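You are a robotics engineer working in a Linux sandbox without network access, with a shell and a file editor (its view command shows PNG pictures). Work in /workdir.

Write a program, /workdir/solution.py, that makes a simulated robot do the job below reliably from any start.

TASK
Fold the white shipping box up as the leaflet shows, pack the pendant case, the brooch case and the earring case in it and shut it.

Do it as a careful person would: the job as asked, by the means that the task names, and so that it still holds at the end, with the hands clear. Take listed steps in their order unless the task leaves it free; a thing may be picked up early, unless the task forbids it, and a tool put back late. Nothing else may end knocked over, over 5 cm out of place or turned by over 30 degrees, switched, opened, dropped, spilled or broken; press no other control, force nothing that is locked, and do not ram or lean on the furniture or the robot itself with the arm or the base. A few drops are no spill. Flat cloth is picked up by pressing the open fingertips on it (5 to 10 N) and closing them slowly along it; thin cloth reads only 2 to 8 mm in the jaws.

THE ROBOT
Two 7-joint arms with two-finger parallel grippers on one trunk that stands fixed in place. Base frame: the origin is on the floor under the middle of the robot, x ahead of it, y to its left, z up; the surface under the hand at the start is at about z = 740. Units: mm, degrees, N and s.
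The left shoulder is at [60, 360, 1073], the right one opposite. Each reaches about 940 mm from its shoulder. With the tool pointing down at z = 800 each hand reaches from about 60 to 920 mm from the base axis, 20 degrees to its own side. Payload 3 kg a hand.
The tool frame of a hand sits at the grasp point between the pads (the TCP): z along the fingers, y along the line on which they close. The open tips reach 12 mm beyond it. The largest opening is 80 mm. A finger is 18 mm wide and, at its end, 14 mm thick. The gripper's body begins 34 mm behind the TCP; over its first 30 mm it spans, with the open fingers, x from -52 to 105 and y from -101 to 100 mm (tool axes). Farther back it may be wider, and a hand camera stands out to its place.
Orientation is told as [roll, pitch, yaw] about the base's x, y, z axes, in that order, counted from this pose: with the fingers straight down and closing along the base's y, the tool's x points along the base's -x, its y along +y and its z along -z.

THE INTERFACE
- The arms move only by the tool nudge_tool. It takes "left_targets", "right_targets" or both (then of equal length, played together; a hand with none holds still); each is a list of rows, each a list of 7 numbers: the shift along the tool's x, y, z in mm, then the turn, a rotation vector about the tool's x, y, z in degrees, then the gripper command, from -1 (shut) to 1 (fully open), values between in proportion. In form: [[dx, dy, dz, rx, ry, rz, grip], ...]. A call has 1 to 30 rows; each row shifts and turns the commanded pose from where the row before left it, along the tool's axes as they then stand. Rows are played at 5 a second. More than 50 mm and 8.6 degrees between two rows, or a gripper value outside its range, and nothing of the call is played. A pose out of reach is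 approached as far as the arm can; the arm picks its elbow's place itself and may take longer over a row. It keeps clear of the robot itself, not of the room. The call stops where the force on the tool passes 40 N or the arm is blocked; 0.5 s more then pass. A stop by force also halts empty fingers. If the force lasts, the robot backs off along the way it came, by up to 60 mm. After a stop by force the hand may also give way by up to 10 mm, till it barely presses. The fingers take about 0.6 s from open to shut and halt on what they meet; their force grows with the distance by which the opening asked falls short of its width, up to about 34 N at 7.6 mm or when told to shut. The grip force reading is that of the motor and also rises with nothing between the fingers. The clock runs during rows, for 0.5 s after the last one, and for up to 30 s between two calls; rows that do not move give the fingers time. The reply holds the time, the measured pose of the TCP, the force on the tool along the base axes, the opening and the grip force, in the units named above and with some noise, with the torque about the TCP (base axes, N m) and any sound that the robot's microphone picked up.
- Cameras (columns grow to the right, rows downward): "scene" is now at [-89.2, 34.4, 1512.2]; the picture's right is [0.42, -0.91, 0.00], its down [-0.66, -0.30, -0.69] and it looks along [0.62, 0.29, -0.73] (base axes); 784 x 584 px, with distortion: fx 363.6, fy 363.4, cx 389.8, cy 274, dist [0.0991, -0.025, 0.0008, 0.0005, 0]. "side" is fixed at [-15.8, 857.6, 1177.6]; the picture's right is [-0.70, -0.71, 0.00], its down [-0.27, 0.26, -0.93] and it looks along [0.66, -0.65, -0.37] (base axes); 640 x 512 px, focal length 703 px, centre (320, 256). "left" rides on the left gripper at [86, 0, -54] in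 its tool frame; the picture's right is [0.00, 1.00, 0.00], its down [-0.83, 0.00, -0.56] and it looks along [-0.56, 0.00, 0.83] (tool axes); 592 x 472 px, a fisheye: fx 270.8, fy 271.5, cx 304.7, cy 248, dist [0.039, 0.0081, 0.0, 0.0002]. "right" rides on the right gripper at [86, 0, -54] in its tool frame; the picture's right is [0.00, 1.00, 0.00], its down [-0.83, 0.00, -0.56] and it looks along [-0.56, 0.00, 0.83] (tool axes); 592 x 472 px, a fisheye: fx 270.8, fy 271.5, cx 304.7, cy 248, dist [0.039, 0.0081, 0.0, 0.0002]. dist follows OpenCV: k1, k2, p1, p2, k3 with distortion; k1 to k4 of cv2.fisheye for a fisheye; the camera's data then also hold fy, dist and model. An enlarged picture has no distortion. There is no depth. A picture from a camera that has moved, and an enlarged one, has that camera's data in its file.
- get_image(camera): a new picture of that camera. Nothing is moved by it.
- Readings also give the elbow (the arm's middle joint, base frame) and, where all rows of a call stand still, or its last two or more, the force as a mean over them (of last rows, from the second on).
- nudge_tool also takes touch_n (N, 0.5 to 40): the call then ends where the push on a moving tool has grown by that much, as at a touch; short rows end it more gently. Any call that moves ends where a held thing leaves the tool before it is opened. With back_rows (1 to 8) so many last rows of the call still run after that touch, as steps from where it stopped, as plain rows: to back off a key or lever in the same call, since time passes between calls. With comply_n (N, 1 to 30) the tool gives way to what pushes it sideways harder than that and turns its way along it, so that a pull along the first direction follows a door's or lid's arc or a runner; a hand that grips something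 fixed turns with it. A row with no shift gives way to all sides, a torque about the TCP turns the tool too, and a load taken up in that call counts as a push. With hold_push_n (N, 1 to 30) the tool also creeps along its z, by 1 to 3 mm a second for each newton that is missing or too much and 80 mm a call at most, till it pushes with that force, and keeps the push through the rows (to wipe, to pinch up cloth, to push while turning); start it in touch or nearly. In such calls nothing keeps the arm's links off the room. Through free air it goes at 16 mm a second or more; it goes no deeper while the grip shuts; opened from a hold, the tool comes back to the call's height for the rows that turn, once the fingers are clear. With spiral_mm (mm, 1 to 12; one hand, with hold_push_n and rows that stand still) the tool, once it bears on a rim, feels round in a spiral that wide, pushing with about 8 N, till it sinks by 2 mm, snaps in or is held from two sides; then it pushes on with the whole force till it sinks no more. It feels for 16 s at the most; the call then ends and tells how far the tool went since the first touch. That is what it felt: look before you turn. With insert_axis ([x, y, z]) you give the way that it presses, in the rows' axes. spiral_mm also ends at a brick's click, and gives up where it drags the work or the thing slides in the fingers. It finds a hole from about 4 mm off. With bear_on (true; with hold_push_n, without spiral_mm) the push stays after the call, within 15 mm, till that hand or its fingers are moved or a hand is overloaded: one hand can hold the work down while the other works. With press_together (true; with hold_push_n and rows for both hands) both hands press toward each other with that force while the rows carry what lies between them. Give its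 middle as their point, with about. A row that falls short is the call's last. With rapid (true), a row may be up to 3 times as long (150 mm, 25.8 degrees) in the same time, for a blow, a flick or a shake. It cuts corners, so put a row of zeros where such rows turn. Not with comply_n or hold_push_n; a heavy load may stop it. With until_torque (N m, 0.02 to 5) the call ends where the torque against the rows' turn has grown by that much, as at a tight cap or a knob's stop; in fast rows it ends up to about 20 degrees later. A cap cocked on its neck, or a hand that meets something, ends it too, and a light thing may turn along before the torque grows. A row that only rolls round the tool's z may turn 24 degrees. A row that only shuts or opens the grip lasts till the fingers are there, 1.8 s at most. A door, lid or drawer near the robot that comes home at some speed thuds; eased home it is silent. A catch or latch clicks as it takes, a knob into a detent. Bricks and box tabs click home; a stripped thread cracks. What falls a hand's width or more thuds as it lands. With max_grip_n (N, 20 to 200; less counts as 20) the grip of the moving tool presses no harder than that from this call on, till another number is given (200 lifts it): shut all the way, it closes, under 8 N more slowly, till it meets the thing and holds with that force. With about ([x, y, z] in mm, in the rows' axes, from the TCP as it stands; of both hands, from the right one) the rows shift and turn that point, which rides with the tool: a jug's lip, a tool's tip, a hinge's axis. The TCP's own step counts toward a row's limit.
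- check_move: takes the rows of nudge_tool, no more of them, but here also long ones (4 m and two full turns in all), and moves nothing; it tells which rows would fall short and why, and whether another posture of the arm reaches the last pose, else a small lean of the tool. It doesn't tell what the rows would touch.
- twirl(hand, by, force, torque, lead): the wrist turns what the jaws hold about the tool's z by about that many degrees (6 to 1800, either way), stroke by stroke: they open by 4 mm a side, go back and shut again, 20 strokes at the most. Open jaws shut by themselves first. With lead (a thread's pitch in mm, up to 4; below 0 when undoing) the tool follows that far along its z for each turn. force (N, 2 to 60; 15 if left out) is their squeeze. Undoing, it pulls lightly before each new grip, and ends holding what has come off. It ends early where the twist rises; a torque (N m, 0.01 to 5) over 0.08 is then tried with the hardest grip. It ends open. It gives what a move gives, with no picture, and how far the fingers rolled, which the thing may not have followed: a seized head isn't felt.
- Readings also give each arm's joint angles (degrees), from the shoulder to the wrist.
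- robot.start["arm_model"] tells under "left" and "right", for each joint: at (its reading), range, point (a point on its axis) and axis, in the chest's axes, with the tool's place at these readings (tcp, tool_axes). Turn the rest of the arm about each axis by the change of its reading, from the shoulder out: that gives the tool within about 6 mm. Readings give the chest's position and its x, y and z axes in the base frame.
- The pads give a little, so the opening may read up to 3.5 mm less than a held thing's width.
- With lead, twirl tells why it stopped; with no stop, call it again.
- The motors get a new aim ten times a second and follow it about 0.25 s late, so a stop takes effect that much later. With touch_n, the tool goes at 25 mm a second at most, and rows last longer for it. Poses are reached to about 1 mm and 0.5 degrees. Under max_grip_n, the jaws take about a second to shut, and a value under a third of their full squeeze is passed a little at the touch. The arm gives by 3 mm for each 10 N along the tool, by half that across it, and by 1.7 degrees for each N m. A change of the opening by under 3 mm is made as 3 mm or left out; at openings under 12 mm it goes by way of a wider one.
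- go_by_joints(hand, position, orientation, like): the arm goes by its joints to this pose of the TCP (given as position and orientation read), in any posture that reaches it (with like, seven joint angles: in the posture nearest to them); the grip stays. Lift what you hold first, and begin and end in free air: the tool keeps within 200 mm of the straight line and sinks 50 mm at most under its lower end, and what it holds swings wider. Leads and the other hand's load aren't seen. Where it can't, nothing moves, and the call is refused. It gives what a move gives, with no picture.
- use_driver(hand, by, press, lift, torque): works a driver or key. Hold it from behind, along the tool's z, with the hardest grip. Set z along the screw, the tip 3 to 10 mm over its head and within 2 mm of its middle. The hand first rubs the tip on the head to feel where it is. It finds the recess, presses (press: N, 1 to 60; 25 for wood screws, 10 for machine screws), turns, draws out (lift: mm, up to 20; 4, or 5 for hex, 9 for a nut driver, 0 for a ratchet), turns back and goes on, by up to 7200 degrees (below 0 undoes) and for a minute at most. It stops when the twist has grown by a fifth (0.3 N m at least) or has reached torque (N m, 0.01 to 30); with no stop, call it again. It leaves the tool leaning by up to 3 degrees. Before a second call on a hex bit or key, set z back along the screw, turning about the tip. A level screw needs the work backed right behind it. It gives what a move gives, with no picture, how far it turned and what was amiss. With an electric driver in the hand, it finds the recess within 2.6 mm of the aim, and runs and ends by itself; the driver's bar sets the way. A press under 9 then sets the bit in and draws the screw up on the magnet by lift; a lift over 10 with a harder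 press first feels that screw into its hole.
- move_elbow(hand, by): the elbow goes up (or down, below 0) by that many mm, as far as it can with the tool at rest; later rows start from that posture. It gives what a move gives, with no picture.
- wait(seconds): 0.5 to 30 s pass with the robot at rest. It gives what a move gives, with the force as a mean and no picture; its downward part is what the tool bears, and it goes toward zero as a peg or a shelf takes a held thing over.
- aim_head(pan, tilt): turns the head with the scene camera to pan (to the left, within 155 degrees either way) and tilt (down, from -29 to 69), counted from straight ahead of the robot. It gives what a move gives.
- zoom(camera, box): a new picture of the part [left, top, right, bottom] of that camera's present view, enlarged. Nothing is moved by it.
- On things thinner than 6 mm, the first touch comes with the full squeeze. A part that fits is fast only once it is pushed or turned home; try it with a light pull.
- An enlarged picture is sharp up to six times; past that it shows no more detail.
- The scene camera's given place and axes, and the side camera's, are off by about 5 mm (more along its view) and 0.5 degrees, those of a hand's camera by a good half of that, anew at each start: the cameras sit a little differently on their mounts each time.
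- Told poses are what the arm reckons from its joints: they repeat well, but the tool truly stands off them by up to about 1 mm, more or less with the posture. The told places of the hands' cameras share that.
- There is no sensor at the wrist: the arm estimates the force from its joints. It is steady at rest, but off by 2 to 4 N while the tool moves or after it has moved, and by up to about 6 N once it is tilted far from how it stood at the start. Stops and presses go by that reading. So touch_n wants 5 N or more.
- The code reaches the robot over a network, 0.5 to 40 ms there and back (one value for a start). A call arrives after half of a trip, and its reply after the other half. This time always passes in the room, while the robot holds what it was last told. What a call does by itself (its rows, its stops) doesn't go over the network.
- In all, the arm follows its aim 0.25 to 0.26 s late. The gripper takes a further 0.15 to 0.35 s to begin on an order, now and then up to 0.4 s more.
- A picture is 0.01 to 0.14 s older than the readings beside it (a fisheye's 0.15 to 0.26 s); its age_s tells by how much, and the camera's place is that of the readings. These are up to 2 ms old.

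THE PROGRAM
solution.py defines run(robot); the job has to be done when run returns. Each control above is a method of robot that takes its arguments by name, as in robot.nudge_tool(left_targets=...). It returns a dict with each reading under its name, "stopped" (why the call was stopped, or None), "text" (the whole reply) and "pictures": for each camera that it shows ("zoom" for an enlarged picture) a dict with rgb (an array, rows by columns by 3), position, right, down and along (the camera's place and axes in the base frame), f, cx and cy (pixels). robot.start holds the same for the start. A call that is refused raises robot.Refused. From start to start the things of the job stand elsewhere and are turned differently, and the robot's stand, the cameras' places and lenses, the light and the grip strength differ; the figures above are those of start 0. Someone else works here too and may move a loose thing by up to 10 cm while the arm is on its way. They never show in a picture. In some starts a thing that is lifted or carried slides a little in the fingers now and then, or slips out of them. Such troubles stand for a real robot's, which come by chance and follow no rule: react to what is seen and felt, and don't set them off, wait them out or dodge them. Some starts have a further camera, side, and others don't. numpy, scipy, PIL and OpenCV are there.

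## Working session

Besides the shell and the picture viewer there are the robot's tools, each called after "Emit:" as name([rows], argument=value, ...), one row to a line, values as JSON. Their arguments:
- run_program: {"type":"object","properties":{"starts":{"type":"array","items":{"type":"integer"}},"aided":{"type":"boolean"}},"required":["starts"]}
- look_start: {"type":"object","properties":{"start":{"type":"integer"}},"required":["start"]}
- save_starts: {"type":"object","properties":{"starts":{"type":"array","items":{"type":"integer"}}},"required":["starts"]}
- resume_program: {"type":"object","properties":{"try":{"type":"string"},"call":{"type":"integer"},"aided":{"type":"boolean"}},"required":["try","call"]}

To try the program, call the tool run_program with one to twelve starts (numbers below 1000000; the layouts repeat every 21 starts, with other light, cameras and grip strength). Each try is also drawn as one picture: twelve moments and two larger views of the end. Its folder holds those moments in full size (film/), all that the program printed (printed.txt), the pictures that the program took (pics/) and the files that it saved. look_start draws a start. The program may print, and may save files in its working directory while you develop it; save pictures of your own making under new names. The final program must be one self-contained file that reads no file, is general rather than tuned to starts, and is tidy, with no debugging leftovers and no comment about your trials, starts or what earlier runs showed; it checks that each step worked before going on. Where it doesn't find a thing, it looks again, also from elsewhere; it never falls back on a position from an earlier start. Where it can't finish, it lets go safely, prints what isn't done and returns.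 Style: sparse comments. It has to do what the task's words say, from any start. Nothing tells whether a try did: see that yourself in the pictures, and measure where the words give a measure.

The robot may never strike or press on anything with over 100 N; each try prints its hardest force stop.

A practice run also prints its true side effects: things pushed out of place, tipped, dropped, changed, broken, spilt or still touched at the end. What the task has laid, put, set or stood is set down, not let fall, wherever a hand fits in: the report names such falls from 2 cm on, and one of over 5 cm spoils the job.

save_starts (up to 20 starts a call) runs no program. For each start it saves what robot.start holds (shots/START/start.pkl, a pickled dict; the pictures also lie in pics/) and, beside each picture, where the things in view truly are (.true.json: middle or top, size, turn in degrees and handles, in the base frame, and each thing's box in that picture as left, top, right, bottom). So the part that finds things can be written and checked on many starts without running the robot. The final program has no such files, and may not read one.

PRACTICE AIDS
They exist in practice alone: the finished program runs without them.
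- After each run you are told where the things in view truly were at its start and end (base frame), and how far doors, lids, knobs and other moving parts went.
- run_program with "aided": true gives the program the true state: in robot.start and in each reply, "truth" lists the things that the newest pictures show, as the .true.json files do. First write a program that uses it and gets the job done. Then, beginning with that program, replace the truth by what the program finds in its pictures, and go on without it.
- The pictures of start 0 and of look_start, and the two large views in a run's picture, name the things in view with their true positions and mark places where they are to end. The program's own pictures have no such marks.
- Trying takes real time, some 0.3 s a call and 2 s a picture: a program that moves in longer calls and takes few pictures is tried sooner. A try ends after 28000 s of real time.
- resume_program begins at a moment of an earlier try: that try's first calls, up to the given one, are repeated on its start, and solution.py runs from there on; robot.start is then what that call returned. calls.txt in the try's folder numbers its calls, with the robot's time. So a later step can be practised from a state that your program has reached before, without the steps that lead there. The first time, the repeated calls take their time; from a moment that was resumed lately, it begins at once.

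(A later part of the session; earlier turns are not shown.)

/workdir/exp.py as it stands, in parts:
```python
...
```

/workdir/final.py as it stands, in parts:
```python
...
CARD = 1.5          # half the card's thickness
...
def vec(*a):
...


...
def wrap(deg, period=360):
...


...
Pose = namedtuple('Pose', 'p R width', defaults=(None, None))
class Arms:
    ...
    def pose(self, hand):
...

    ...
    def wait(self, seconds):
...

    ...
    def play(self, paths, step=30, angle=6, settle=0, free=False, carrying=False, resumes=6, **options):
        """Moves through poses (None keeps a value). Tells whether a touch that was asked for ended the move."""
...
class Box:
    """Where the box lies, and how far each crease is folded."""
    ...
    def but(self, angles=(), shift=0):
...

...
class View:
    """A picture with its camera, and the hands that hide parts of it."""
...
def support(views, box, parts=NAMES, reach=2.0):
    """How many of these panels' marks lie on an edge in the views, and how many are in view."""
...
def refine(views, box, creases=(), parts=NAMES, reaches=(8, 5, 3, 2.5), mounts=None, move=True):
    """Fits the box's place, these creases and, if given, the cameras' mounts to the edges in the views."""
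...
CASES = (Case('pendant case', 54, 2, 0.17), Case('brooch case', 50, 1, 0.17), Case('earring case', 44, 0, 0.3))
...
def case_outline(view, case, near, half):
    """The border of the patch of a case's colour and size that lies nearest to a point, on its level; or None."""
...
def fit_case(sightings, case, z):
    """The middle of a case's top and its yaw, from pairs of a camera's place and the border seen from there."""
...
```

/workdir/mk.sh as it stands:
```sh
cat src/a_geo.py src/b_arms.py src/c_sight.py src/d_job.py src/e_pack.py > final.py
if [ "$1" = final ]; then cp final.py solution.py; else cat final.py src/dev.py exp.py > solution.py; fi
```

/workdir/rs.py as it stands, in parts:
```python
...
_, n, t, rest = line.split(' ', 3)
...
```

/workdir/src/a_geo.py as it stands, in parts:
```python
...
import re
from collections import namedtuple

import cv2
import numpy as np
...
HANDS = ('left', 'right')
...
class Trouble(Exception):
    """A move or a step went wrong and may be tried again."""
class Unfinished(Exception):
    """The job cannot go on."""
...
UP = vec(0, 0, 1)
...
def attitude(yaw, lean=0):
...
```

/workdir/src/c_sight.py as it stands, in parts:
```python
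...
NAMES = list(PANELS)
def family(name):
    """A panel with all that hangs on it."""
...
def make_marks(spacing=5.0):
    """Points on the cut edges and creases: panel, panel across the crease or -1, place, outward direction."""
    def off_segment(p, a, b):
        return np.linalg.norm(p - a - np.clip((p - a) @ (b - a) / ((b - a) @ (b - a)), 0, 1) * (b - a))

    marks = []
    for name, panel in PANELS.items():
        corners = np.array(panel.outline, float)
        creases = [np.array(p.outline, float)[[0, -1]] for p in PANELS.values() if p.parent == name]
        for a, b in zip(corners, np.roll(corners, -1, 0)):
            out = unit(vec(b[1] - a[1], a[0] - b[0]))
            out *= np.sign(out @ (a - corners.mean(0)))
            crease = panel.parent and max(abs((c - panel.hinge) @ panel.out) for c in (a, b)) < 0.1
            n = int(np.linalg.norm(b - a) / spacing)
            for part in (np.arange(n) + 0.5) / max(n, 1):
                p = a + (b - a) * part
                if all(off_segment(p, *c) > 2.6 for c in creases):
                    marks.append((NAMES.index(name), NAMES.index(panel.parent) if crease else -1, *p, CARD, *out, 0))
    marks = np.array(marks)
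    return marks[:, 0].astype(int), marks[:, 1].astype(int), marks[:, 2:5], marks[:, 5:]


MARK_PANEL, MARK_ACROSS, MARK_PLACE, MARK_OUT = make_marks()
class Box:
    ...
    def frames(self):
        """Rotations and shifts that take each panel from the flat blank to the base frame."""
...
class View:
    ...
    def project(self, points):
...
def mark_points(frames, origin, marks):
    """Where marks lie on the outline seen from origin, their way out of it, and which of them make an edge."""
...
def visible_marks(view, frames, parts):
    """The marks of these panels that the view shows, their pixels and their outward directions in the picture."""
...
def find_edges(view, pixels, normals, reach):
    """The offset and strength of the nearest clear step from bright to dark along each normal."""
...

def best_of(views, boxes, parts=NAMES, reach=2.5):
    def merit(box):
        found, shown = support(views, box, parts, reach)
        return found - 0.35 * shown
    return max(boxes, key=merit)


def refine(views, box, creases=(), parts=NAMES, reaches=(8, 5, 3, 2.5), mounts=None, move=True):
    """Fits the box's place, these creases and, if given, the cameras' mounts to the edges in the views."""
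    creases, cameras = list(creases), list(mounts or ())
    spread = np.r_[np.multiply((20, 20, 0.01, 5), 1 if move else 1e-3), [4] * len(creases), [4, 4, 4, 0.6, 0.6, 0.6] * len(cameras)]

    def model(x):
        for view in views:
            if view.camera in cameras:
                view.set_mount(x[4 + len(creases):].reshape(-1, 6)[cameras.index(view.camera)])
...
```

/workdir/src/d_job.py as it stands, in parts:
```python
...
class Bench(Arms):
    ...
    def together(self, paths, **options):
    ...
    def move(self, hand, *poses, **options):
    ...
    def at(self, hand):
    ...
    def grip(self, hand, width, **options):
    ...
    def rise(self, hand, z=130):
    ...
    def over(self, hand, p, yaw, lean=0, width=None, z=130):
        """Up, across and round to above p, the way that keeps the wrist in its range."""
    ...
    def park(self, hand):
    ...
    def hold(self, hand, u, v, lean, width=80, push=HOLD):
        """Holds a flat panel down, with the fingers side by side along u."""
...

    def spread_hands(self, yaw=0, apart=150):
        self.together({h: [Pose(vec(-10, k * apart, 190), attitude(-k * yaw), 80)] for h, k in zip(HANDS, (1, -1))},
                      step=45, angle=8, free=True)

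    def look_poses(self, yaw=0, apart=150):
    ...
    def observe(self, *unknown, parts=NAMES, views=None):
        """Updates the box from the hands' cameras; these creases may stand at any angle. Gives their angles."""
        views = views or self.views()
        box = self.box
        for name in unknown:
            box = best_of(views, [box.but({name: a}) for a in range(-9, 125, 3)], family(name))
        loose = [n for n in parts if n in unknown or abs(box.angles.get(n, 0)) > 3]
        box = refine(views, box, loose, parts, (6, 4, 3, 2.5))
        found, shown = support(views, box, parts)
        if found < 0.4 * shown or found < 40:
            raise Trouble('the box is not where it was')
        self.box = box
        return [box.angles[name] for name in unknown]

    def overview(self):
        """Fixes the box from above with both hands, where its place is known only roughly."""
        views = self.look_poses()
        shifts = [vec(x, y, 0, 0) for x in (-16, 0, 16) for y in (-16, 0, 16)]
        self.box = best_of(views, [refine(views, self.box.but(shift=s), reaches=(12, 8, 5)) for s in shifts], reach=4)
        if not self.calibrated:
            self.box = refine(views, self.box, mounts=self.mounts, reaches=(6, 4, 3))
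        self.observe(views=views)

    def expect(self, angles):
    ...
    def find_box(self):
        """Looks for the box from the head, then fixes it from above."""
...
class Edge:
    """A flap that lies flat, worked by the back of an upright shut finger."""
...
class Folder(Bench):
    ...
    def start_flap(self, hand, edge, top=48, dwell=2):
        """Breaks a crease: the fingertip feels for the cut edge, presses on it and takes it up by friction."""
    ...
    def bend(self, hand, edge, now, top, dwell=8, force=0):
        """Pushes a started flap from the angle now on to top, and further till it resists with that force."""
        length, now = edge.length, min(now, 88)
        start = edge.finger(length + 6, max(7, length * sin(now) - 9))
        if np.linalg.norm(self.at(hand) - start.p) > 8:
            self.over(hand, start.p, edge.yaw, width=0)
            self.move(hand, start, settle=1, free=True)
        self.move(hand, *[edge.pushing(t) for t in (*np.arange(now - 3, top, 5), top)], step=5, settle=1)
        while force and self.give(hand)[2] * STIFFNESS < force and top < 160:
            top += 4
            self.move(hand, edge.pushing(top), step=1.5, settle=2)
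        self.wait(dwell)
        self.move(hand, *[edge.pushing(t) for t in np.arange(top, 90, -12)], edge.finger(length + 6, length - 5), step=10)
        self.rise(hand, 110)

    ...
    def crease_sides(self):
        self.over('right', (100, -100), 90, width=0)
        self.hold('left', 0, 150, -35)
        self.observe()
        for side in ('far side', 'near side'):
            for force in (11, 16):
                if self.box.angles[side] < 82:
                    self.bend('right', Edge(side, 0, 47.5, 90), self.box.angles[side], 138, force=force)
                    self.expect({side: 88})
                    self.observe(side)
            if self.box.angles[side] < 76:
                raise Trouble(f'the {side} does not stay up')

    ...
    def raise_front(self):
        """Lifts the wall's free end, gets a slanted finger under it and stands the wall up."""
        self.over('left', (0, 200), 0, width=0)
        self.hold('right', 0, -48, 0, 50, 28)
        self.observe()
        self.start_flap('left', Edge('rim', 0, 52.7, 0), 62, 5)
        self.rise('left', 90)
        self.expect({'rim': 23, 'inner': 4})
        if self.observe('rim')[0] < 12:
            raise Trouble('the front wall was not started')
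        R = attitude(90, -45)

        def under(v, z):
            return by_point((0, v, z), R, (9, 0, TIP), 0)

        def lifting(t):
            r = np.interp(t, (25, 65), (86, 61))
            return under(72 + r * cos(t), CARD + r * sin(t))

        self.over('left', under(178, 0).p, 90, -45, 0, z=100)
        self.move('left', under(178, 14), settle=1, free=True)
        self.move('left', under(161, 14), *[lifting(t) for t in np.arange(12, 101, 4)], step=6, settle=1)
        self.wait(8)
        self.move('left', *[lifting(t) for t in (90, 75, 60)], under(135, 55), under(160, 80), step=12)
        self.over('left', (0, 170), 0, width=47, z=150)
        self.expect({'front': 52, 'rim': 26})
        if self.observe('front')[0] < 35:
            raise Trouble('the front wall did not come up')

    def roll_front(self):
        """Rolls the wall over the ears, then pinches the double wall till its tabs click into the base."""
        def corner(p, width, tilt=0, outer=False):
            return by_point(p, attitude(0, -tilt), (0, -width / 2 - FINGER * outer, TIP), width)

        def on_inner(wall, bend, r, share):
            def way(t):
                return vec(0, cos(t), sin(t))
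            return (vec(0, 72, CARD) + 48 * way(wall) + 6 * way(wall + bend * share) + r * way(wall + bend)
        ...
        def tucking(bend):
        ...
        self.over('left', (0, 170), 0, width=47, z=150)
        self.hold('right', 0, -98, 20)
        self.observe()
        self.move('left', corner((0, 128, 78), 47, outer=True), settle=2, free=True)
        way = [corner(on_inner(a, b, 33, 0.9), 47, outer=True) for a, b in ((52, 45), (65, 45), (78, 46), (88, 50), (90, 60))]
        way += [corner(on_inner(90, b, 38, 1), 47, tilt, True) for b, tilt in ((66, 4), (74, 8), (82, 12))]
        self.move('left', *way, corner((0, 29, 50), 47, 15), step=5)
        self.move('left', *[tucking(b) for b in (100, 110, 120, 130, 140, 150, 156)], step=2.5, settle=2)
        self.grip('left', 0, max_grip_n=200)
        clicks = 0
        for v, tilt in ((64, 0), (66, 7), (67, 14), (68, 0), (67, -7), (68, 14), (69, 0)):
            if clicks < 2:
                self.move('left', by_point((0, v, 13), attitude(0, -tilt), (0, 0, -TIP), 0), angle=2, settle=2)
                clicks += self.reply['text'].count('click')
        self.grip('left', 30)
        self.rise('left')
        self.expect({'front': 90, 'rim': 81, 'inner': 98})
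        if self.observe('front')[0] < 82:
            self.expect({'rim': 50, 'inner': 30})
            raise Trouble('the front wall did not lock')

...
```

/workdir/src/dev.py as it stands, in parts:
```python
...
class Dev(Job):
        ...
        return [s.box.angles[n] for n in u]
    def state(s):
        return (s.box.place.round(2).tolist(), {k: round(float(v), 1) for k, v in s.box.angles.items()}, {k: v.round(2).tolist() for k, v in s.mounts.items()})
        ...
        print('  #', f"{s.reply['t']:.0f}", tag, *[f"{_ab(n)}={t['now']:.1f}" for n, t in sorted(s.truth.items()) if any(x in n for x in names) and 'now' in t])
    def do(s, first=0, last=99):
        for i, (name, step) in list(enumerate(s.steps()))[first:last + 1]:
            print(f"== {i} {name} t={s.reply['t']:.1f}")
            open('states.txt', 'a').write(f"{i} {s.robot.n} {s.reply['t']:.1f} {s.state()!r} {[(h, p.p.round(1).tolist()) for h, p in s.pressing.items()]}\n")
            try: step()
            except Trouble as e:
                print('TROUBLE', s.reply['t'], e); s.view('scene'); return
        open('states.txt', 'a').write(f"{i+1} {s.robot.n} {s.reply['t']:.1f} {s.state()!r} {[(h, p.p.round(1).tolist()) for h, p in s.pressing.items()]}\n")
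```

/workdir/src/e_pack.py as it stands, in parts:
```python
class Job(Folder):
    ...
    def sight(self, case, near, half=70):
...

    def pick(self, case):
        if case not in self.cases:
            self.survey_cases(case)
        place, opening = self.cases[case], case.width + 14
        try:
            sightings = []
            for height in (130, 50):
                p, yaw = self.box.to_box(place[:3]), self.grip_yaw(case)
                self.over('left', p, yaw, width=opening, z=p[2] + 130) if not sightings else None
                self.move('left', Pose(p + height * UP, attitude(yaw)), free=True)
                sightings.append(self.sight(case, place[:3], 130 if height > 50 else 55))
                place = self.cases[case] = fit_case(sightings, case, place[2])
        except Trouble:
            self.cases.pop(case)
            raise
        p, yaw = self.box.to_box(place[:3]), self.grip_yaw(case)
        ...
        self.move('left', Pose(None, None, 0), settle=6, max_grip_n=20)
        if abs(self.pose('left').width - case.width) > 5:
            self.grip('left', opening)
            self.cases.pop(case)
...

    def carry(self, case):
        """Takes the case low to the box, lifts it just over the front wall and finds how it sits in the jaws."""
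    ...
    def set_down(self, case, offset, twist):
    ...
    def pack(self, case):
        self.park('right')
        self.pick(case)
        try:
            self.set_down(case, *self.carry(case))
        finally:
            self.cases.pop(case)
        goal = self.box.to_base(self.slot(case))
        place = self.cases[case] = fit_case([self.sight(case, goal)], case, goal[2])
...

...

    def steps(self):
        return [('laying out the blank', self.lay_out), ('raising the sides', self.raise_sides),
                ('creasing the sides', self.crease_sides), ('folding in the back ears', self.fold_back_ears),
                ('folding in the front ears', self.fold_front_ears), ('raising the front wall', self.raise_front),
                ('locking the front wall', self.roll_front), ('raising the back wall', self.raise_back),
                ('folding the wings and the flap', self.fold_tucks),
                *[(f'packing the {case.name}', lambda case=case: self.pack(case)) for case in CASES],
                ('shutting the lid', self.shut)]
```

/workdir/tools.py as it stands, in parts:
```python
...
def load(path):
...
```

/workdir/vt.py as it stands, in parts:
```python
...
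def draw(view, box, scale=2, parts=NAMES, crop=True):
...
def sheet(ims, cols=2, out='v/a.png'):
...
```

```bash
cd /workdir && sed -i 's/attitude(0, -tilt), (0, 0, -TIP), 0)/attitude(0, -tilt), (0, 0, TIP), 0)/' src/d_job.py && cat >> vt.py <<'E'

import pickle
def load_obs(path):
    vs, place, angles, unknown, parts, T = pickle.load(open(path, 'rb'))
    views = [View(p, c, {h: Pose(*x) for h, x in hands.items()}, m) for p, c, hands, m in vs]
    box = Box(*place, angles)
    true = box.but({n: t['now'] for n, t in T.items() if 'now' in t})
    return views, box, unknown, parts, true, T
E
cat > t3.py <<'E'
from vt import *
ims=[]
for a in sys.argv[2:]:
    views, box, u, parts, true, T = load_obs(f'runs/{sys.argv[1]}/obs{int(a):03d}.pkl')
    b=refine(views,true,parts=parts)
    print(a,u,b.place,support(views,b,parts))
    for v in views:
        im=draw(v,b,1.0,parts,crop=False); ims.append(im)
sheet(ims,2)
E
sh mk.sh; python3 t3.py 060_start19 14 18
```

```text
14 ('near side',) [503.82  44.82 740.45   1.87] (np.float64(191.9679325023169), 286)
18 ('near back ear',) [502.83  44.81 740.46   1.44] (np.float64(230.22108849104453), 323)
```

View /workdir/v/a.png

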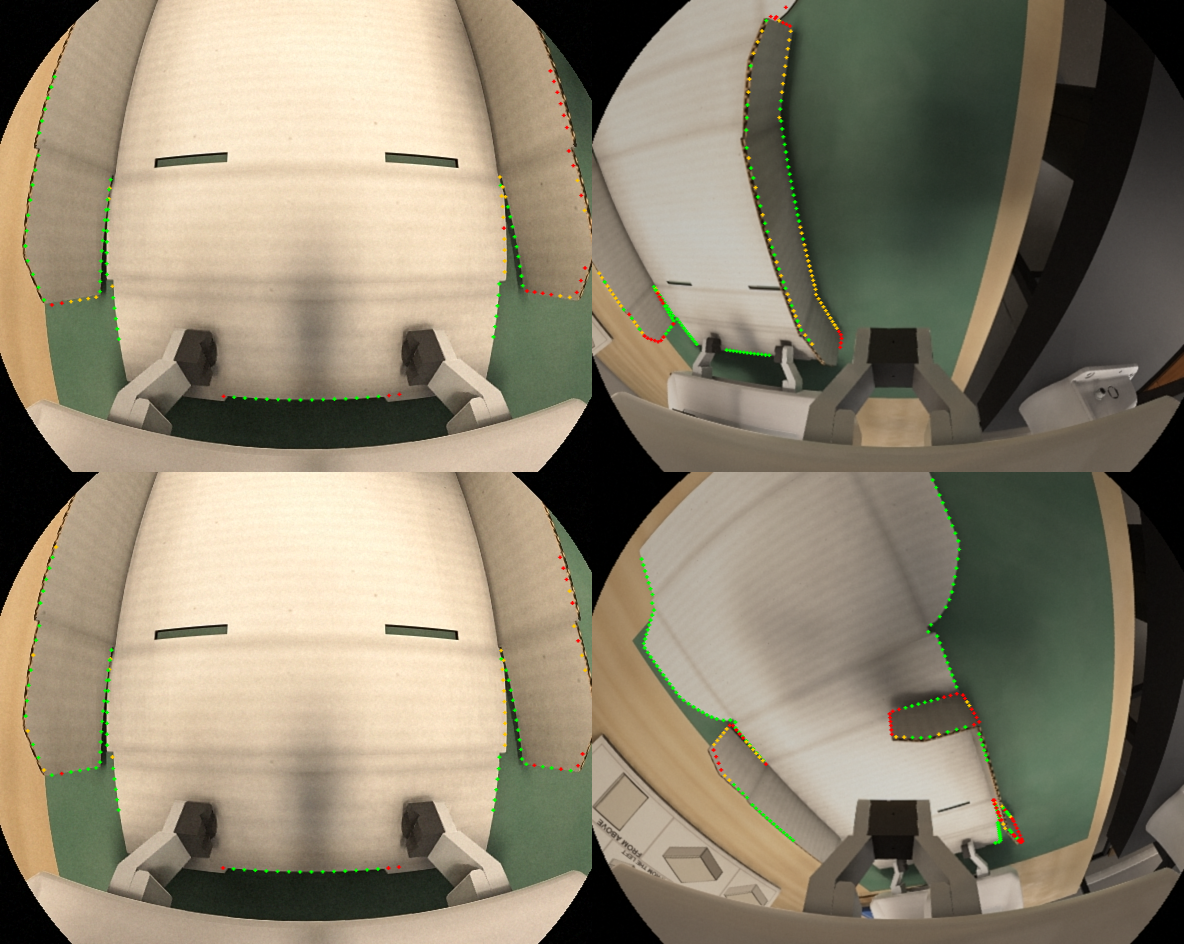

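```bash
cd /workdir && python3 - <<'E'
s=open('src/c_sight.py').read()
s=s.replace("""    marks = np.array(marks)
""","""    for u in (*np.arange(-69, -38, spacing), *np.arange(39, 70, spacing)):
        marks += [(0, -1, u, 63, CARD, 0, 1, 0), (0, -1, u, 67, CARD, 0, -1, 0)]
    marks = np.array(marks)
""").replace('"""Points on the cut edges and creases: panel,','"""Points on cut edges, creases and slots: panel,')
a=s.index("def best_of("); b=s.index("def refine(")
s=s[:a]+'''def merit(views, box, parts=NAMES, reach=2.5):
    found, shown = support(views, box, parts, reach)
    return found - 0.3 * shown


def search_creases(views, box, creases):
    """Tries all angles of each crease in turn, on the panels that no later one moves."""
    for k, name in enumerate(creases):
        parts = [n for n in family(name) if not any(n in family(later) for later in creases[k + 1:])]
        guess = box.angles[name]
        angle = max(np.arange(-45 if 'ear' in name else -6, 125, 2.5),
                    key=lambda a: merit(views, box.but({name: a}), parts) - abs(a - guess) / 15)
        box = box.but({name: angle})
    return box


'''+s[b:]
open('src/c_sight.py','w').write(s)
s=open('src/d_job.py').read()
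s=s.replace("""        box = self.box
        for name in unknown:
            box = best_of(views, [box.but({name: a}) for a in range(-9, 125, 3)], family(name))
""","""        box = search_creases(views, self.box, unknown)
""")
s=s.replace("""        self.box = best_of(views, [refine(views, self.box.but(shift=s), reaches=(12, 8, 5)) for s in shifts], reach=4)
""","""        fits = [refine(views, self.box.but(shift=s), reaches=(12, 8, 5)) for s in shifts]
        self.box = max(fits, key=lambda box: merit(views, box, reach=4))
""")
s=s.replace("""            for force in (11, 16):
                if self.box.angles[side] < 82:
                    self.bend('right', Edge(side, 0, 47.5, 90), self.box.angles[side], 138, force=force)
                    self.expect({side: 88})
                    self.observe(side)
""","""            for force in (16, 21):
                if self.box.angles[side] < 82:
                    self.bend('right', Edge(side, 0, 47.5, 90), self.box.angles[side], 142, force=force)
                    self.expect(dict(zip(family(side), (91, -22, -22))))
                    self.observe(*family(side))
""").replace("and top < 160:","and top < 172:")
s=s.replace("""        self.over('left', (0, 170), 0, width=47, z=150)
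        self.hold('right', 0, -98, 20)
""","""        self.square_sides()
        self.over('left', (0, 170), 0, width=47, z=150)
        self.hold('right', 0, -98, 20)
""")
s=s.replace('''    def roll_front(self):''','''    def square_sides(self):
        """Sides that lean out hold the ears too high for the wall's top to pass over them."""
        self.over('left', (-100, 150), -90, width=0, z=150)
        self.hold('right', 0, -160, 20)
        self.observe()
        for side in ('near side', 'far side'):
            self.bend('left', Edge(side, -15, 47.5, -90), 82, 96, 3)
            self.expect({side: 89})

    def roll_front(self):''')
s=s.replace("""        self.over('left', (0, 170), 0, width=47, z=150)
        self.expect({'front': 52, 'rim': 26})""","""        self.over('left', (0, 170), 0, z=150)
        self.expect({'front': 52, 'rim': 26})""")
open('src/d_job.py','w').write(s)
E
cat > t4.py <<'E'
from vt import *
# replay observations: python3 t4.py RUN [n...]
for f in sorted(glob.glob(f'runs/{sys.argv[1]}/obs*.pkl')):
    if sys.argv[2:] and str(int(f[-7:-4])) not in sys.argv[2:]: continue
    views, box, u, parts, true, T = load_obs(f); t=time.time()
    if u and u[0].endswith('side') and true.angles[u[0]]>70: u=family(u[0]); box=box.but(dict(zip(u,(91,-22,-22))))
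    b = search_creases(views, box, u)
    loose = [n for n in parts if n in u or abs(b.angles.get(n, 0)) > 3]
    b = refine(views, b, loose, parts, (6, 4, 3, 2.5))
    tb=T.get('')
    print(f[-7:-4], tb and b.place[[0,1,3]]-vec(*tb['centre'][:2], wrap(tb['yaw']+180)), np.round(support(views,b,parts)), *[f"{n}={b.angles[n]:.0f}/{true.angles[n]:.0f}" for n in b.angles if n in u or n in T and abs(b.angles[n]-true.angles[n])>4], round(time.time()-t,1))
E
sh mk.sh; python3 t4.py 060_start19; python3 - <<'E'
from vt import *
views, box, u, parts, true, T = load_obs('runs/060_start19/obs010.pkl'); b=refine(views,true); fr=b.frames()
for v in views:
    m, px, n = visible_marks(v, fr, ['base']); o, s = find_edges(v, px, n, 4); P = mark_points(fr, v.origin, m)[0]; out = np.einsum('nij,nj->ni', fr[0][MARK_PANEL[m]], MARK_OUT[m]); k = np.sum((v.project(P+out)-px)*n, 1)
    for vv in (63,67): sel=MARK_PLACE[m,1]==vv; print(v.camera, vv, (o/k)[sel])
E
```

```text
002 [-1.7  -0.47 -0.01] [366. 381.] 0.1
004 [-1.52 -0.75  0.36] [349. 392.] near side=48/46 0.3
006 [-1.07 -0.3   0.41] [349. 367.] 0.1
008 [-1.26 -0.83  0.36] [322. 364.] far side=47/49 0.3
010 [-0.64 -0.8   0.45] [327. 344.] near side=50/46 0.1
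012 [-1.59 -0.2   0.04] [293. 325.] far side=86/86 far front ear=-6/-6 far back ear=-6/-6 0.6
014 [ 0.69 -1.03  0.75] [227. 341.] near side=89/88 near front ear=-14/-14 near back ear=-15/-14 far front ear=0/-6 0.8
016 [ 0.7  -1.01  0.75] [225. 340.] near back ear=-15/-14 far front ear=0/-6 0.3
018 [-0.28 -1.24  0.47] [240. 338.] near side=90/85 near back ear=85/81 far front ear=0/-6 0.3
020 [-0.31 -1.21  0.47] [253. 337.] near side=91/85 far front ear=0/-6 far back ear=-6/0 0.3
022 [-1.18 -0.99  0.54] [247. 325.] far front ear=0/-6 far back ear=88/88 0.3
024 [-0.11 -0.52  0.43] [240. 350.] near front ear=-15/-14 0.3
026 [-0.55 -0.39  0.41] [205. 310.] near front ear=84/82 0.3
028 [-0.56 -0.43  0.41] [219. 310.] far front ear=-6/0 far back ear=83/88 0.3
030 [-0.19 -1.07  0.43] [229. 338.] far front ear=84/84 0.3
032 [-0.21 -0.72  0.51] [181. 253.] 0.1
034 [-0.06  0.2   0.49] [161. 236.] rim=22/23 0.3
036 [-0.75  0.04  0.62] [194. 234.] front=52/51 0.3
038 [ 0.22 -0.76  0.47] [223. 318.] 0.1
left 63 [-0.09 -0.1  -0.05 -0.05 -0.05 -0.1  -0.17 -0.32 -0.28 -0.28 -0.32 -0.32 -0.34 -0.33]
left 67 [-0.62 -0.59 -0.55 -0.56 -0.64 -0.64 -0.53 -0.39 -0.41 -0.34 -0.32 -0.33 -0.34 -0.34]
right 63 [ 0.63  0.32  0.06  0.64  0.11 -0.05 -0.55 -0.37]
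right 67 [-1.43 -1.99 -1.94 -1.34 -1.94 -1.81 -1.16]
```

```bash
cd /workdir && python3 - <<'E'
s=open('src/d_job.py').read()
s=s.replace("""    def spread_hands(self, yaw=0, apart=150):
        self.together({h: [Pose(vec(-10, k * apart, 190), attitude(-k * yaw), 80)] for h, k in zip(HANDS, (1, -1))},
                      step=45, angle=8, free=True)
""","""    def spread_hands(self, yaw=0, apart=150, z=190):
        self.together({h: [Pose(vec(-10, k * apart, z), attitude(-k * yaw))] for h, k in zip(HANDS, (1, -1))},
                      step=45, angle=8, free=True)
""")
s=s.replace("""        self.start_flap('left', Edge('rim', 0, 52.7, 0), 62, 5)
        self.rise('left', 90)
        self.expect({'rim': 23, 'inner': 4})
        if self.observe('rim')[0] < 12:
            raise Trouble('the front wall was not started')
""","""        if self.box.angles['rim'] + self.box.angles['inner'] < 15:
            self.start_flap('left', Edge('rim', 0, 52.7, 0), 62, 5)
            self.rise('left', 90)
            self.expect({'rim': 23, 'inner': 4})
            if self.observe('rim')[0] + self.box.angles['inner'] < 15:
                raise Trouble('the front wall was not started')
""")
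s=s.replace("""        self.over('left', (0, 200), 0, width=0)
        self.hold('right', 0, -48""","""        if self.box.angles['front'] > 35:
            return
        self.over('left', (0, 200), 0, width=0)
        self.hold('right', 0, -48""")
a=s.index("        self.square_sides()\n"); b=s.index("        self.grip('left', 0, max_grip_n=200)")
s=s[:a]+"""        if self.box.angles['front'] > 82:
            return
        self.square_sides()
        self.over('left', (0, 170), 0, width=60, z=150)
        self.hold('right', 0, -98, 20)
        self.observe()
        least = self.box.angles['rim'] + self.box.angles['inner'] + 12
        way = [corner(on_inner(a, max(b, least), 33, 0.9), 60, outer=True)
               for a, b in ((52, 45), (65, 45), (78, 46), (88, 50), (90, 60))]
        way += [corner(on_inner(90, max(b, least), 38, 1), width, tilt, True) for b, width, tilt in ((66, 56, 4), (74, 50, 8), (82, 47, 12))]
        self.move('left', corner((0, 128, 95), 60, outer=True), corner((0, 128, 78), 60, outer=True), settle=1, free=True)
        self.move('left', *way, corner((0, 29, 50), 47, 15), step=5)
        self.move('left', *[tucking(b) for b in (100, 110, 120, 130, 140, 150, 156)], step=2.5, settle=2)
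"""+s[b:]
s=s.replace("""            self.expect({'rim': 50, 'inner': 30})
            raise Trouble('the front wall did not lock')""","""            raise Trouble('the front wall did not lock')""")
open('src/d_job.py','w').write(s)
s=open('src/e_pack.py').read()
s=s.replace("""        self.park('right')
        self.pick(case)
        try:
            self.set_down(case, *self.carry(case))
        finally:
            self.cases.pop(case)
""","""        self.park('right')
        if not self.holds(case):
            self.pick(case)
        self.cases.pop(case, None)
        self.set_down(case, *self.carry(case))
""")
s=s.replace("""        if abs(self.pose('left').width - case.width) > 5:
            self.grip('left', opening)""","""        if not self.holds(case):
            self.grip('left', opening)""")
s=s.replace("""        if abs(self.pose('left').width - case.width) > 5:
            raise Trouble(f'the {case.name} slipped out')""","""        if not self.holds(case):
            raise Trouble(f'the {case.name} slipped out')""")
s=s.replace('''    def pick(self, case):''','''    def holds(self, case):
        return self.aim['left'].width < 1 and abs(self.pose('left').width - case.width) < 5

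    def pick(self, case):''')
a=s.index("    def steps(self):")
s=s[:a]+'''    def steps(self):
        """Each step with the creases that it may leave at any angle."""
        sides = family('near side') + family('far side')
        return [('laying out the blank', self.lay_out, []),
                ('raising the sides', self.raise_sides, ['near side', 'far side']),
                ('creasing the sides', self.crease_sides, sides),
                ('folding in the back ears', self.fold_back_ears, ['near back ear', 'far back ear']),
                ('folding in the front ears', self.fold_front_ears, ['near front ear', 'far front ear']),
                ('raising the front wall', self.raise_front, ['front', 'rim']),
                ('locking the front wall', self.roll_front, family('front')),
                ('raising the back wall', self.raise_back, ['back', 'flap']),
                ('folding the wings and the flap', self.fold_tucks, ['back', 'near wing', 'far wing', 'flap']),
                *[(f'packing the {case.name}', partial(self.pack, case), []) for case in CASES],
                ('shutting the lid', self.shut, ['back', 'lid'])]

    def back_off(self):
        """Takes the working hand out along its fingers, then the holding one straight up."""
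        for hand in sorted(HANDS, key=lambda h: h in self.pressing):
            _, R, width = self.pose(hand)
            holding = hand in self.pressing
            if self.aim[hand].width < width - 3 and not any(self.holds(case) for case in CASES):
                self.grip(hand, min(width + 24, 80))
            if self.at(hand)[2] < 240:
                self.play({hand: [Pose(self.aim[hand].p + (14 * UP if holding else -40 * R[:, 2]))]}, step=5)
                self.rise(hand)

    def recover(self, creases):
        """Gets both hands clear and finds out how the box stands."""
        self.back_off()
        for hand, v in zip(HANDS, (190, -260)):
            self.rise(hand, 250)
            self.over(hand, (-10, v), 0, z=250)
        try:
            self.observe(*creases)
        except Trouble:
            self.find_box()
            self.observe(*creases)

    def attempt(self, name, step, creases):
        for count in range(5):
            try:
                if count:
                    self.recover(creases)
                return step()
            except (Trouble, self.robot.Refused) as trouble:
                print(f'{name}: {trouble}')
        raise Unfinished(name)
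'''
open('src/e_pack.py','w').write(s)
s=open('src/a_geo.py').read()
s=s.replace("from collections import namedtuple\n","from collections import namedtuple\nfrom functools import partial\n")
open('src/a_geo.py','w').write(s)
s=open('src/dev.py').read()
s=s.replace("for i, (name, step) in","for i, (name, step, creases) in").replace("""            try: step()
            except Trouble as e:
                print('TROUBLE', s.reply['t'], e); s.view('scene'); return
""","""            try:
                if retry: s.attempt(name, step, creases)
                else: step()
            except (Trouble, Unfinished) as e:
                print('TROUBLE', s.reply['t'], e); s.view('scene'); return
""").replace("def do(s, first=0, last=99):","def do(s, first=0, last=99, retry=False):")
s=s.replace("""    def state(s):""","""    def sight(s, case, near, half=70):
        s.wait(0.5); s.truth = {}
        view = s.view('left'); border = case_outline(view, case, near, half); t = s.truth.get(case.name)
        import pickle
        pickle.dump((view.picture, s.mounts['left'], case.name, near, half, t, tuple(s.pose('left'))), open(f'case{s.npic:03d}.pkl', 'wb'))
        if border is None: raise Trouble(f'the {case.name} is not where it was')
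        x = fit_case([(view.origin, border)], case, near[2])
        print(f"  {s.reply['t']:.0f} c{s.npic} {case.name[:2]} {x} e{t and np.r_[x[:3] - t['centre'] - 10 * UP, wrap(x[3] - t['yaw'], 90)]} tilt{t and t['tilt']}")
        return view.origin, border
    def state(s):""")
open('src/dev.py','w').write(s)
E
python3 rs.py 060_start19 2 "j.do(2)"
```

```text
resume 060_start19 79
```

Emit:
resume_program(try="060_start19", call=79, aided=true)

```text
start 19: the program ran to its end; ended at 555 s after 227 calls; force stops 0; side effects: order box inner is still touched; picture: runs/062_start19/film.png
truly, at the start (base frame, mm): white shipping box middle [670.0, 120.0, 741.0], turned -180.0 degrees; pendant case middle [677.0, 381.0, 756.0], turned 92.0 degrees; white shipping box inside top [670.0, 118.0, 743.0], turned -180.0 degrees; brooch case middle [593.0, 370.0, 756.0], turned 97.0 degrees; earring case middle [510.0, 360.0, 756.0], turned 102.0 degrees; white shipping box back wall middle [670.0, 24.0, 741.0], turned to -0.0 degrees (shut 90.0, open 0.0); white shipping box lid middle [670.0, -67.0, 741.0], turned to 0.0 degrees (shut 90.0, open 0.0); white shipping box left back ear middle [790.0, 24.0, 741.0], turned to 0.0 degrees (shut 90.0, open 0.0); white shipping box right back ear middle [550.0, 24.0, 741.0], turned to 0.0 degrees (shut 90.0, open 0.0); white shipping box left lid wing middle [780.0, -70.0, 741.0], turned to 0.0 degrees (shut 90.0, open 0.0); white shipping box right lid wing middle [560.0, -70.0, 741.0], turned to 0.0 degrees (shut 90.0, open 0.0); white shipping box left side middle [791.0, 120.0, 741.0], turned to 0.0 degrees (shut 90.0, open 0.0); white shipping box right side middle [549.0, 120.0, 741.0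], turned to 0.0 degrees (shut 90.0, open 0.0); white shipping box lid flap middle [670.0, -153.0, 741.0], turned to 0.0 degrees (shut 90.0, open 0.0); box leaflet middle [930.0, 60.0, 873.0], turned -90.0 degrees; white shipping box front wall middle [670.0, 215.0, 741.0], turned to -0.0 degrees (shut 90.0, open 0.0)
truly, at the end (base frame, mm): white shipping box middle [508.0, -10.0, 742.0], turned -178.0 degrees; pendant case middle [677.0, 381.0, 756.0], turned 92.0 degrees; white shipping box inside top [509.0, -11.0, 743.0], turned -178.0 degrees; brooch case middle [593.0, 370.0, 756.0], turned 97.0 degrees; earring case middle [510.0, 360.0, 756.0], turned 102.0 degrees; white shipping box inner wall middle [505.0, 115.0, 770.0], turned to 49.4 degrees (shut 90.0, open 0.0); white shipping box wall top middle [505.0, 113.0, 744.0], turned to 40.5 degrees (shut 90.0, open 0.0); white shipping box front wall middle [506.0, 86.0, 742.0], turned to 0.0 degrees (shut 90.0, open 0.0); white shipping box right front ear middle [438.0, 61.0, 767.0], turned to 81.8 degrees (shut 90.0, open 0.0); white shipping box left front ear middle [577.0, 65.0, 768.0], turned to 80.7 degrees (shut 90.0, open 0.0); white shipping box right side middle [411.0, -12.0, 766.0], turned to 87.2 degrees (shut 90.0, open 0.0); white shipping box left side middle [607.0, -7.0, 766.0], turned to 83.9 degrees (shut 90.0, open 0.0); white shipping box right back ear middle [440.0, -84.0, 767.0], turned to 81.9 degrees (shut 90.0, open 0.0); white shipping box right lid wing middle [404.0, -193.0, 782.0], turned to 0.1 degrees (shut 90.0, open 0.0); white shipping box left back ear middle [583.0, -80.0, 768.0], turned to 80.6 degrees (shut 90.0, open 0.0); white shipping box back wall middle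 [511.0, -105.0, 746.0], turned to 9.6 degrees (shut 90.0, open 0.0)
truly, parts that move: white shipping box back wall turns from 90 (shut) to 0 (open) degrees: -0 at the start, -1.3 to 36.6 on the way, 9.6 at the end; white shipping box lid turns from 90 (shut) to 0 (open) degrees: 0 at the start, -0.4 to 23.9 on the way, 18.1 at the end; white shipping box left back ear turns from 90 (shut) to 0 (open) degrees: 0 at the start, -24.2 to 137.4 on the way, 80.6 at the end; white shipping box right back ear turns from 90 (shut) to 0 (open) degrees: 0 at the start, -68.1 to 139.1 on the way, 81.9 at the end; white shipping box left lid wing turns from 90 (shut) to 0 (open) degrees: 0 at the start, 0 to 0.1 on the way, 0.1 at the end; white shipping box right lid wing turns from 90 (shut) to 0 (open) degrees: 0 at the start, 0 to 0.1 on the way, 0.1 at the end; white shipping box left side turns from 90 (shut) to 0 (open) degrees: 0 at the start, 0 to 146.4 on the way, 83.9 at the end; white shipping box right side turns from 90 (shut) to 0 (open) degrees: 0 at the start, 0 to 159.2 on the way, 87.2 at the end
== 2 creasing the sides t=122.3
  133 o2 [501.4  45.    1.4] e[-0.6 -1.   0.4] 327/344
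  160 o4 [500.5  45.    1.1] e[-1.5 -1.   0.1] 289/323 fs=87/87 ffe=-10/-10 fbe=-10/-10
  192 o6 [502.4  45.    1.5] e[-0.6 -1.   0.5] 238/333 ns=96/94 nfe=-32/-36 nbe=-36/-36
== 3 folding in the back ears t=192.0
  194 o8 [502.3  45.    1.5] e[-0.7 -1.   0.5] 238/333 nbe=-36/-36
  222 o10 [502.   45.    1.5] e[-1.  -1.   0.5] 282/360 ns=93/86 nbe=88/82
  224 o12 [502.2  45.    1.5] e[-0.8 -1.   0.5] 275/352 fbe=-10
  252 o14 [502.3  45.1   1.4] e[-0.7 -0.9  0.4] 290/352 fbe=82/81
== 4 folding in the front ears t=252.4
  265 o16 [502.5  45.4   1.4] e[-0.5 -0.6  0.4] 270/380 nfe=-36/-36
  293 o18 [502.2  45.7   1.4] e[-0.8 -0.3  0.4] 224/310 nfe=84/82
  294 o20 [502.2  45.8   1.4] e[-0.8 -0.2  0.4] 225/310 ffe=-9
  324 o22 [502.6  45.    1.4] e[-0.4 -1.   0.4] 232/339 ffe=82/82
== 5 raising the front wall t=324.4
  338 o24 [502.6  45.8   1.5] e[-0.4 -0.2  0.5] 185/257
  360 o26 [503.9  46.3   1.5] e[-0.1  0.3  0.5] 166/233 ri=22/23
  390 o28 [504.1  46.3   1.6] e[-0.9  0.3  0.6] 200/261 fr=52/51
== 6 locking the front wall t=390.3
  401 o30 [504.1  45.5   1.3] e[ 0.1 -0.5  0.3] 182/278
  439 o32 [503.9  46.2   1.5] e[-1.1  0.2  0.5] 195/321
  475 o34 [504.4  46.2   1.6] e[-0.6 -0.8  0.6] 121/283 fr=84/90 ri=76/70 in=96/108 ffe=85/90
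== 7 raising the back wall t=475.1
  488 o36 [503.7  45.9   1.5] e[-1.3 -0.1  0.5] 194/201
  515 o38 [504.2  45.9   1.3] e[-1.8 -1.1  0.3] 180/189 in=108/63 fl=35/35
  LOST
  549 o40 [504.2  45.9   1.3] e[-3.8 54.9 -0.7] 12/435 fr=84/9 ri=76/41 in=108/49 ba=36 li=0/24 fl=35/-49 nfe=87/82 fs=89/84
TROUBLE 554.8 a pose is out of reach
```

```bash
cd /workdir && grep "bend" runs/062_start19/log.txt | sed -n '2,6p' | cut -c1-120; echo; awk '$2>439 && $2<490' runs/062_start19/log.txt | cut -c1-150
```

```text
12 141.1 bend:26 l[-0.4 149.7 17.1]F[-9 1 24]w80 R[82.5 -0.6 40.8]F[6 -1 2]w0 
13 142.4 bend:4 l[-0.4 149.7 17.1]F[-9 1 24]w80 R[81.4 -0.4 39.7]F[7 -1 3]w0 
14 143.7 bend:4 l[-0.4 149.7 17.1]F[-9 1 24]w80 R[80.4 -0.5 38.6]F[6 -3 5]w0 
15 145.0 bend:4 l[-0.4 149.7 17.1]F[-9 1 24]w80 R[79.4 -0.7 37.4]F[6 -3 8]w0 
16 146.3 bend:4 l[-0.3 149.7 17.1]F[-9 1 24]w80 R[78.6 -0.3 36.1]F[5 -4 9]w0 

166 440.1 roll_front:4 L[0 171.7 90.4]F[-2 2 1]w60 r[0.5 -99 16.5]F[-8 -4 24]w80 
167 446.4 roll_front:29 L[-0 54.5 56.9]F[1 2 2]w46 r[0.6 -98.9 16.5]F[-8 -4 24]w80 
168 450.5 roll_front:17 L[0 60.4 30.7]F[1 -1 1]w26 r[0.9 -99.2 16.9]F[-1 -0 2]w80 stopped in row 17 (left hand): the held thing left the tool; the com
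169 451.9 _take_stop:4 l[0.4 60.4 30.7]F[0 -1 1]w26 R[0.9 -99.1 16.5]F[-6 -4 27]w80 
170 452.8 roll_front:2 L[0.4 60.4 30.6]F[-0 0 7]w26 r[0.9 -99.1 16.5]F[-6 -4 26]w80 
171 454.3 grip:4 L[0.4 60.8 30.7]F[-0 3 6]w25 r[0.9 -99.1 16.5]F[-6 -4 26]w80 
172 456.2 roll_front:7 L[0.6 62.9 30.2]F[-6 3 12]w20 r[0.9 -99.1 16.5]F[-6 -4 26]w80 
173 457.9 roll_front:6 L[0.6 64.9 29.4]F[-2 -4 9]w19 r[0.9 -99.1 16.5]F[-6 -4 26]w80 
174 459.6 roll_front:6 L[0.6 66.9 28 ]F[-1 -7 6]w18 r[0.9 -99 16.5]F[-6 -4 26]w80 
175 462.2 roll_front:10 L[0.7 64.8 30.4]F[-1 -4 9]w18 r[1.2 -98.7 16.8]F[-5 -3 26]w80 
176 463.9 roll_front:6 L[0.8 63.6 30.4]F[-2 -1 13]w20 r[1.2 -98.7 16.8]F[-5 -3 26]w80 
177 467.0 roll_front:13 L[1.1 68.4 28.9]F[-2 -7 11]w15 r[1.3 -98.7 16.8]F[-5 -3 26]w80 
178 469.5 roll_front:10 L[0.9 67.1 28.3]F[0 -4 5]w13 r[1.3 -98.6 16.8]F[-5 -3 26]w80 
179 472.1 grip:4 L[0.9 67.6 28.8]F[1 2 1]w30 r[1.3 -98.6 16.8]F[-5 -3 26]w80 
180 474.1 rise:4 L[0.2 69.3 129.4]F[-1 1 -0]w30 r[1.3 -98.6 16.8]F[-5 -3 26]w80 
181 475.1 wait:wait l[0.2 69.3 129.3]F[-1 1 -0]w30 r[1.3 -98.6 16.8]F[-5 -3 26]w80 
184 477.1 rise:5 l[0.3 69.3 129 ]F[-0 0 0]w30 R[-1.2 -97.7 129.6]F[-0 -0 -1]w80 
185 480.0 over:12 l[0.5 69.2 129 ]F[-0 0 -0]w30 R[-59.3 -304.5 130.1]F[1 -0 -0]w0 
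186 483.8 over:13 L[1.5 -141.7 130.3]F[-1 -1 -3]w80 r[-59.1 -304.1 130 ]F[0 -1 -1]w0 
187 485.4 bear_down:5 L[0.3 -142 23 ]F[-2 1 -0]w80 r[-59.1 -304.1 130 ]F[-1 -0 -1]w0 
188 487.5 bear_down:8 L[1 -142.3 17.1]F[-8 6 23]w80 r[-59.5 -304 130.3]F[-0 -0 -1]w0 
189 488.5 wait:wait l[1 -142.3 17.1]F[-8 6 23]w80 r[-59.5 -304 130.3]F[-1 -0 -1]w0 
192 489.3 over:1 l[2.1 -142 17.1]F[-8 6 23]w80 R[-57.5 -313.6 130.2]F[0 -1 0]w0 
```

```bash
cd /workdir; ls; wc -l src/*.py; cat mk.sh; cat rs.py; cat exp.py
```

```text
__pycache__
ed.py
exp.py
final.py
mk.sh
old
pics
rs.py
runs
shots
solution.py
src
start0
t1.py
t2.py
t3.py
t4.py
tools.py
v
vt.py
zs.sh
   65 src/a_geo.py
  104 src/b_arms.py
  368 src/c_sight.py
  465 src/d_job.py
   89 src/dev.py
  238 src/e_pack.py
 1329 total
cat src/a_geo.py src/b_arms.py src/c_sight.py src/d_job.py src/e_pack.py > final.py
if [ "$1" = final ]; then cp final.py solution.py; else cat final.py src/dev.py exp.py > solution.py; fi
# python3 rs.py RUN STEP 'body'  -> exp.py that restores the state at that step; prints the call to resume from
import sys, ast, re
run, step, body = sys.argv[1], int(sys.argv[2]), sys.argv[3]
line = [l for l in open(f'runs/{run}/states.txt') if l.startswith(f'{step} ')][-1]
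_, n, t, rest = line.split(' ', 3)
i = rest.rindex(') [') + 1
calls = [l.split() for l in open(f'runs/{run}/calls.txt') if l[0].isdigit()]
call = [c[0] for c in calls if abs(float(c[1]) - float(t)) < 0.06][-1]
open('exp.py', 'w').write(f"def run(robot):\n    j = Dev(robot)\n    j.restore({rest[:i]}, {rest[i:].strip()})\n" + ''.join('    ' + l + '\n' for l in body.split('\n')))
import os; os.system('sh mk.sh && python3 -c "import solution"'); print('resume', run, call)
def run(robot):
    j = Dev(robot)
    j.restore(([500.73, 45.08, 740.45, 1.37], {'front': 0.0, 'rim': 0.0, 'inner': 0.0, 'back': 0.0, 'lid': 0.0, 'flap': 0.0, 'near side': 47.6, 'near wing': 0.0, 'near front ear': 0.0, 'near back ear': 0.0, 'far side': 47.1, 'far wing': 0.0, 'far front ear': 0.0, 'far back ear': 0.0}, {'left': [-1.05, -3.43, -2.61, -0.29, 0.22, 0.16], 'right': [0.97, -0.59, -0.61, 0.11, -0.08, 0.26]}), [])
    j.do(2)
```

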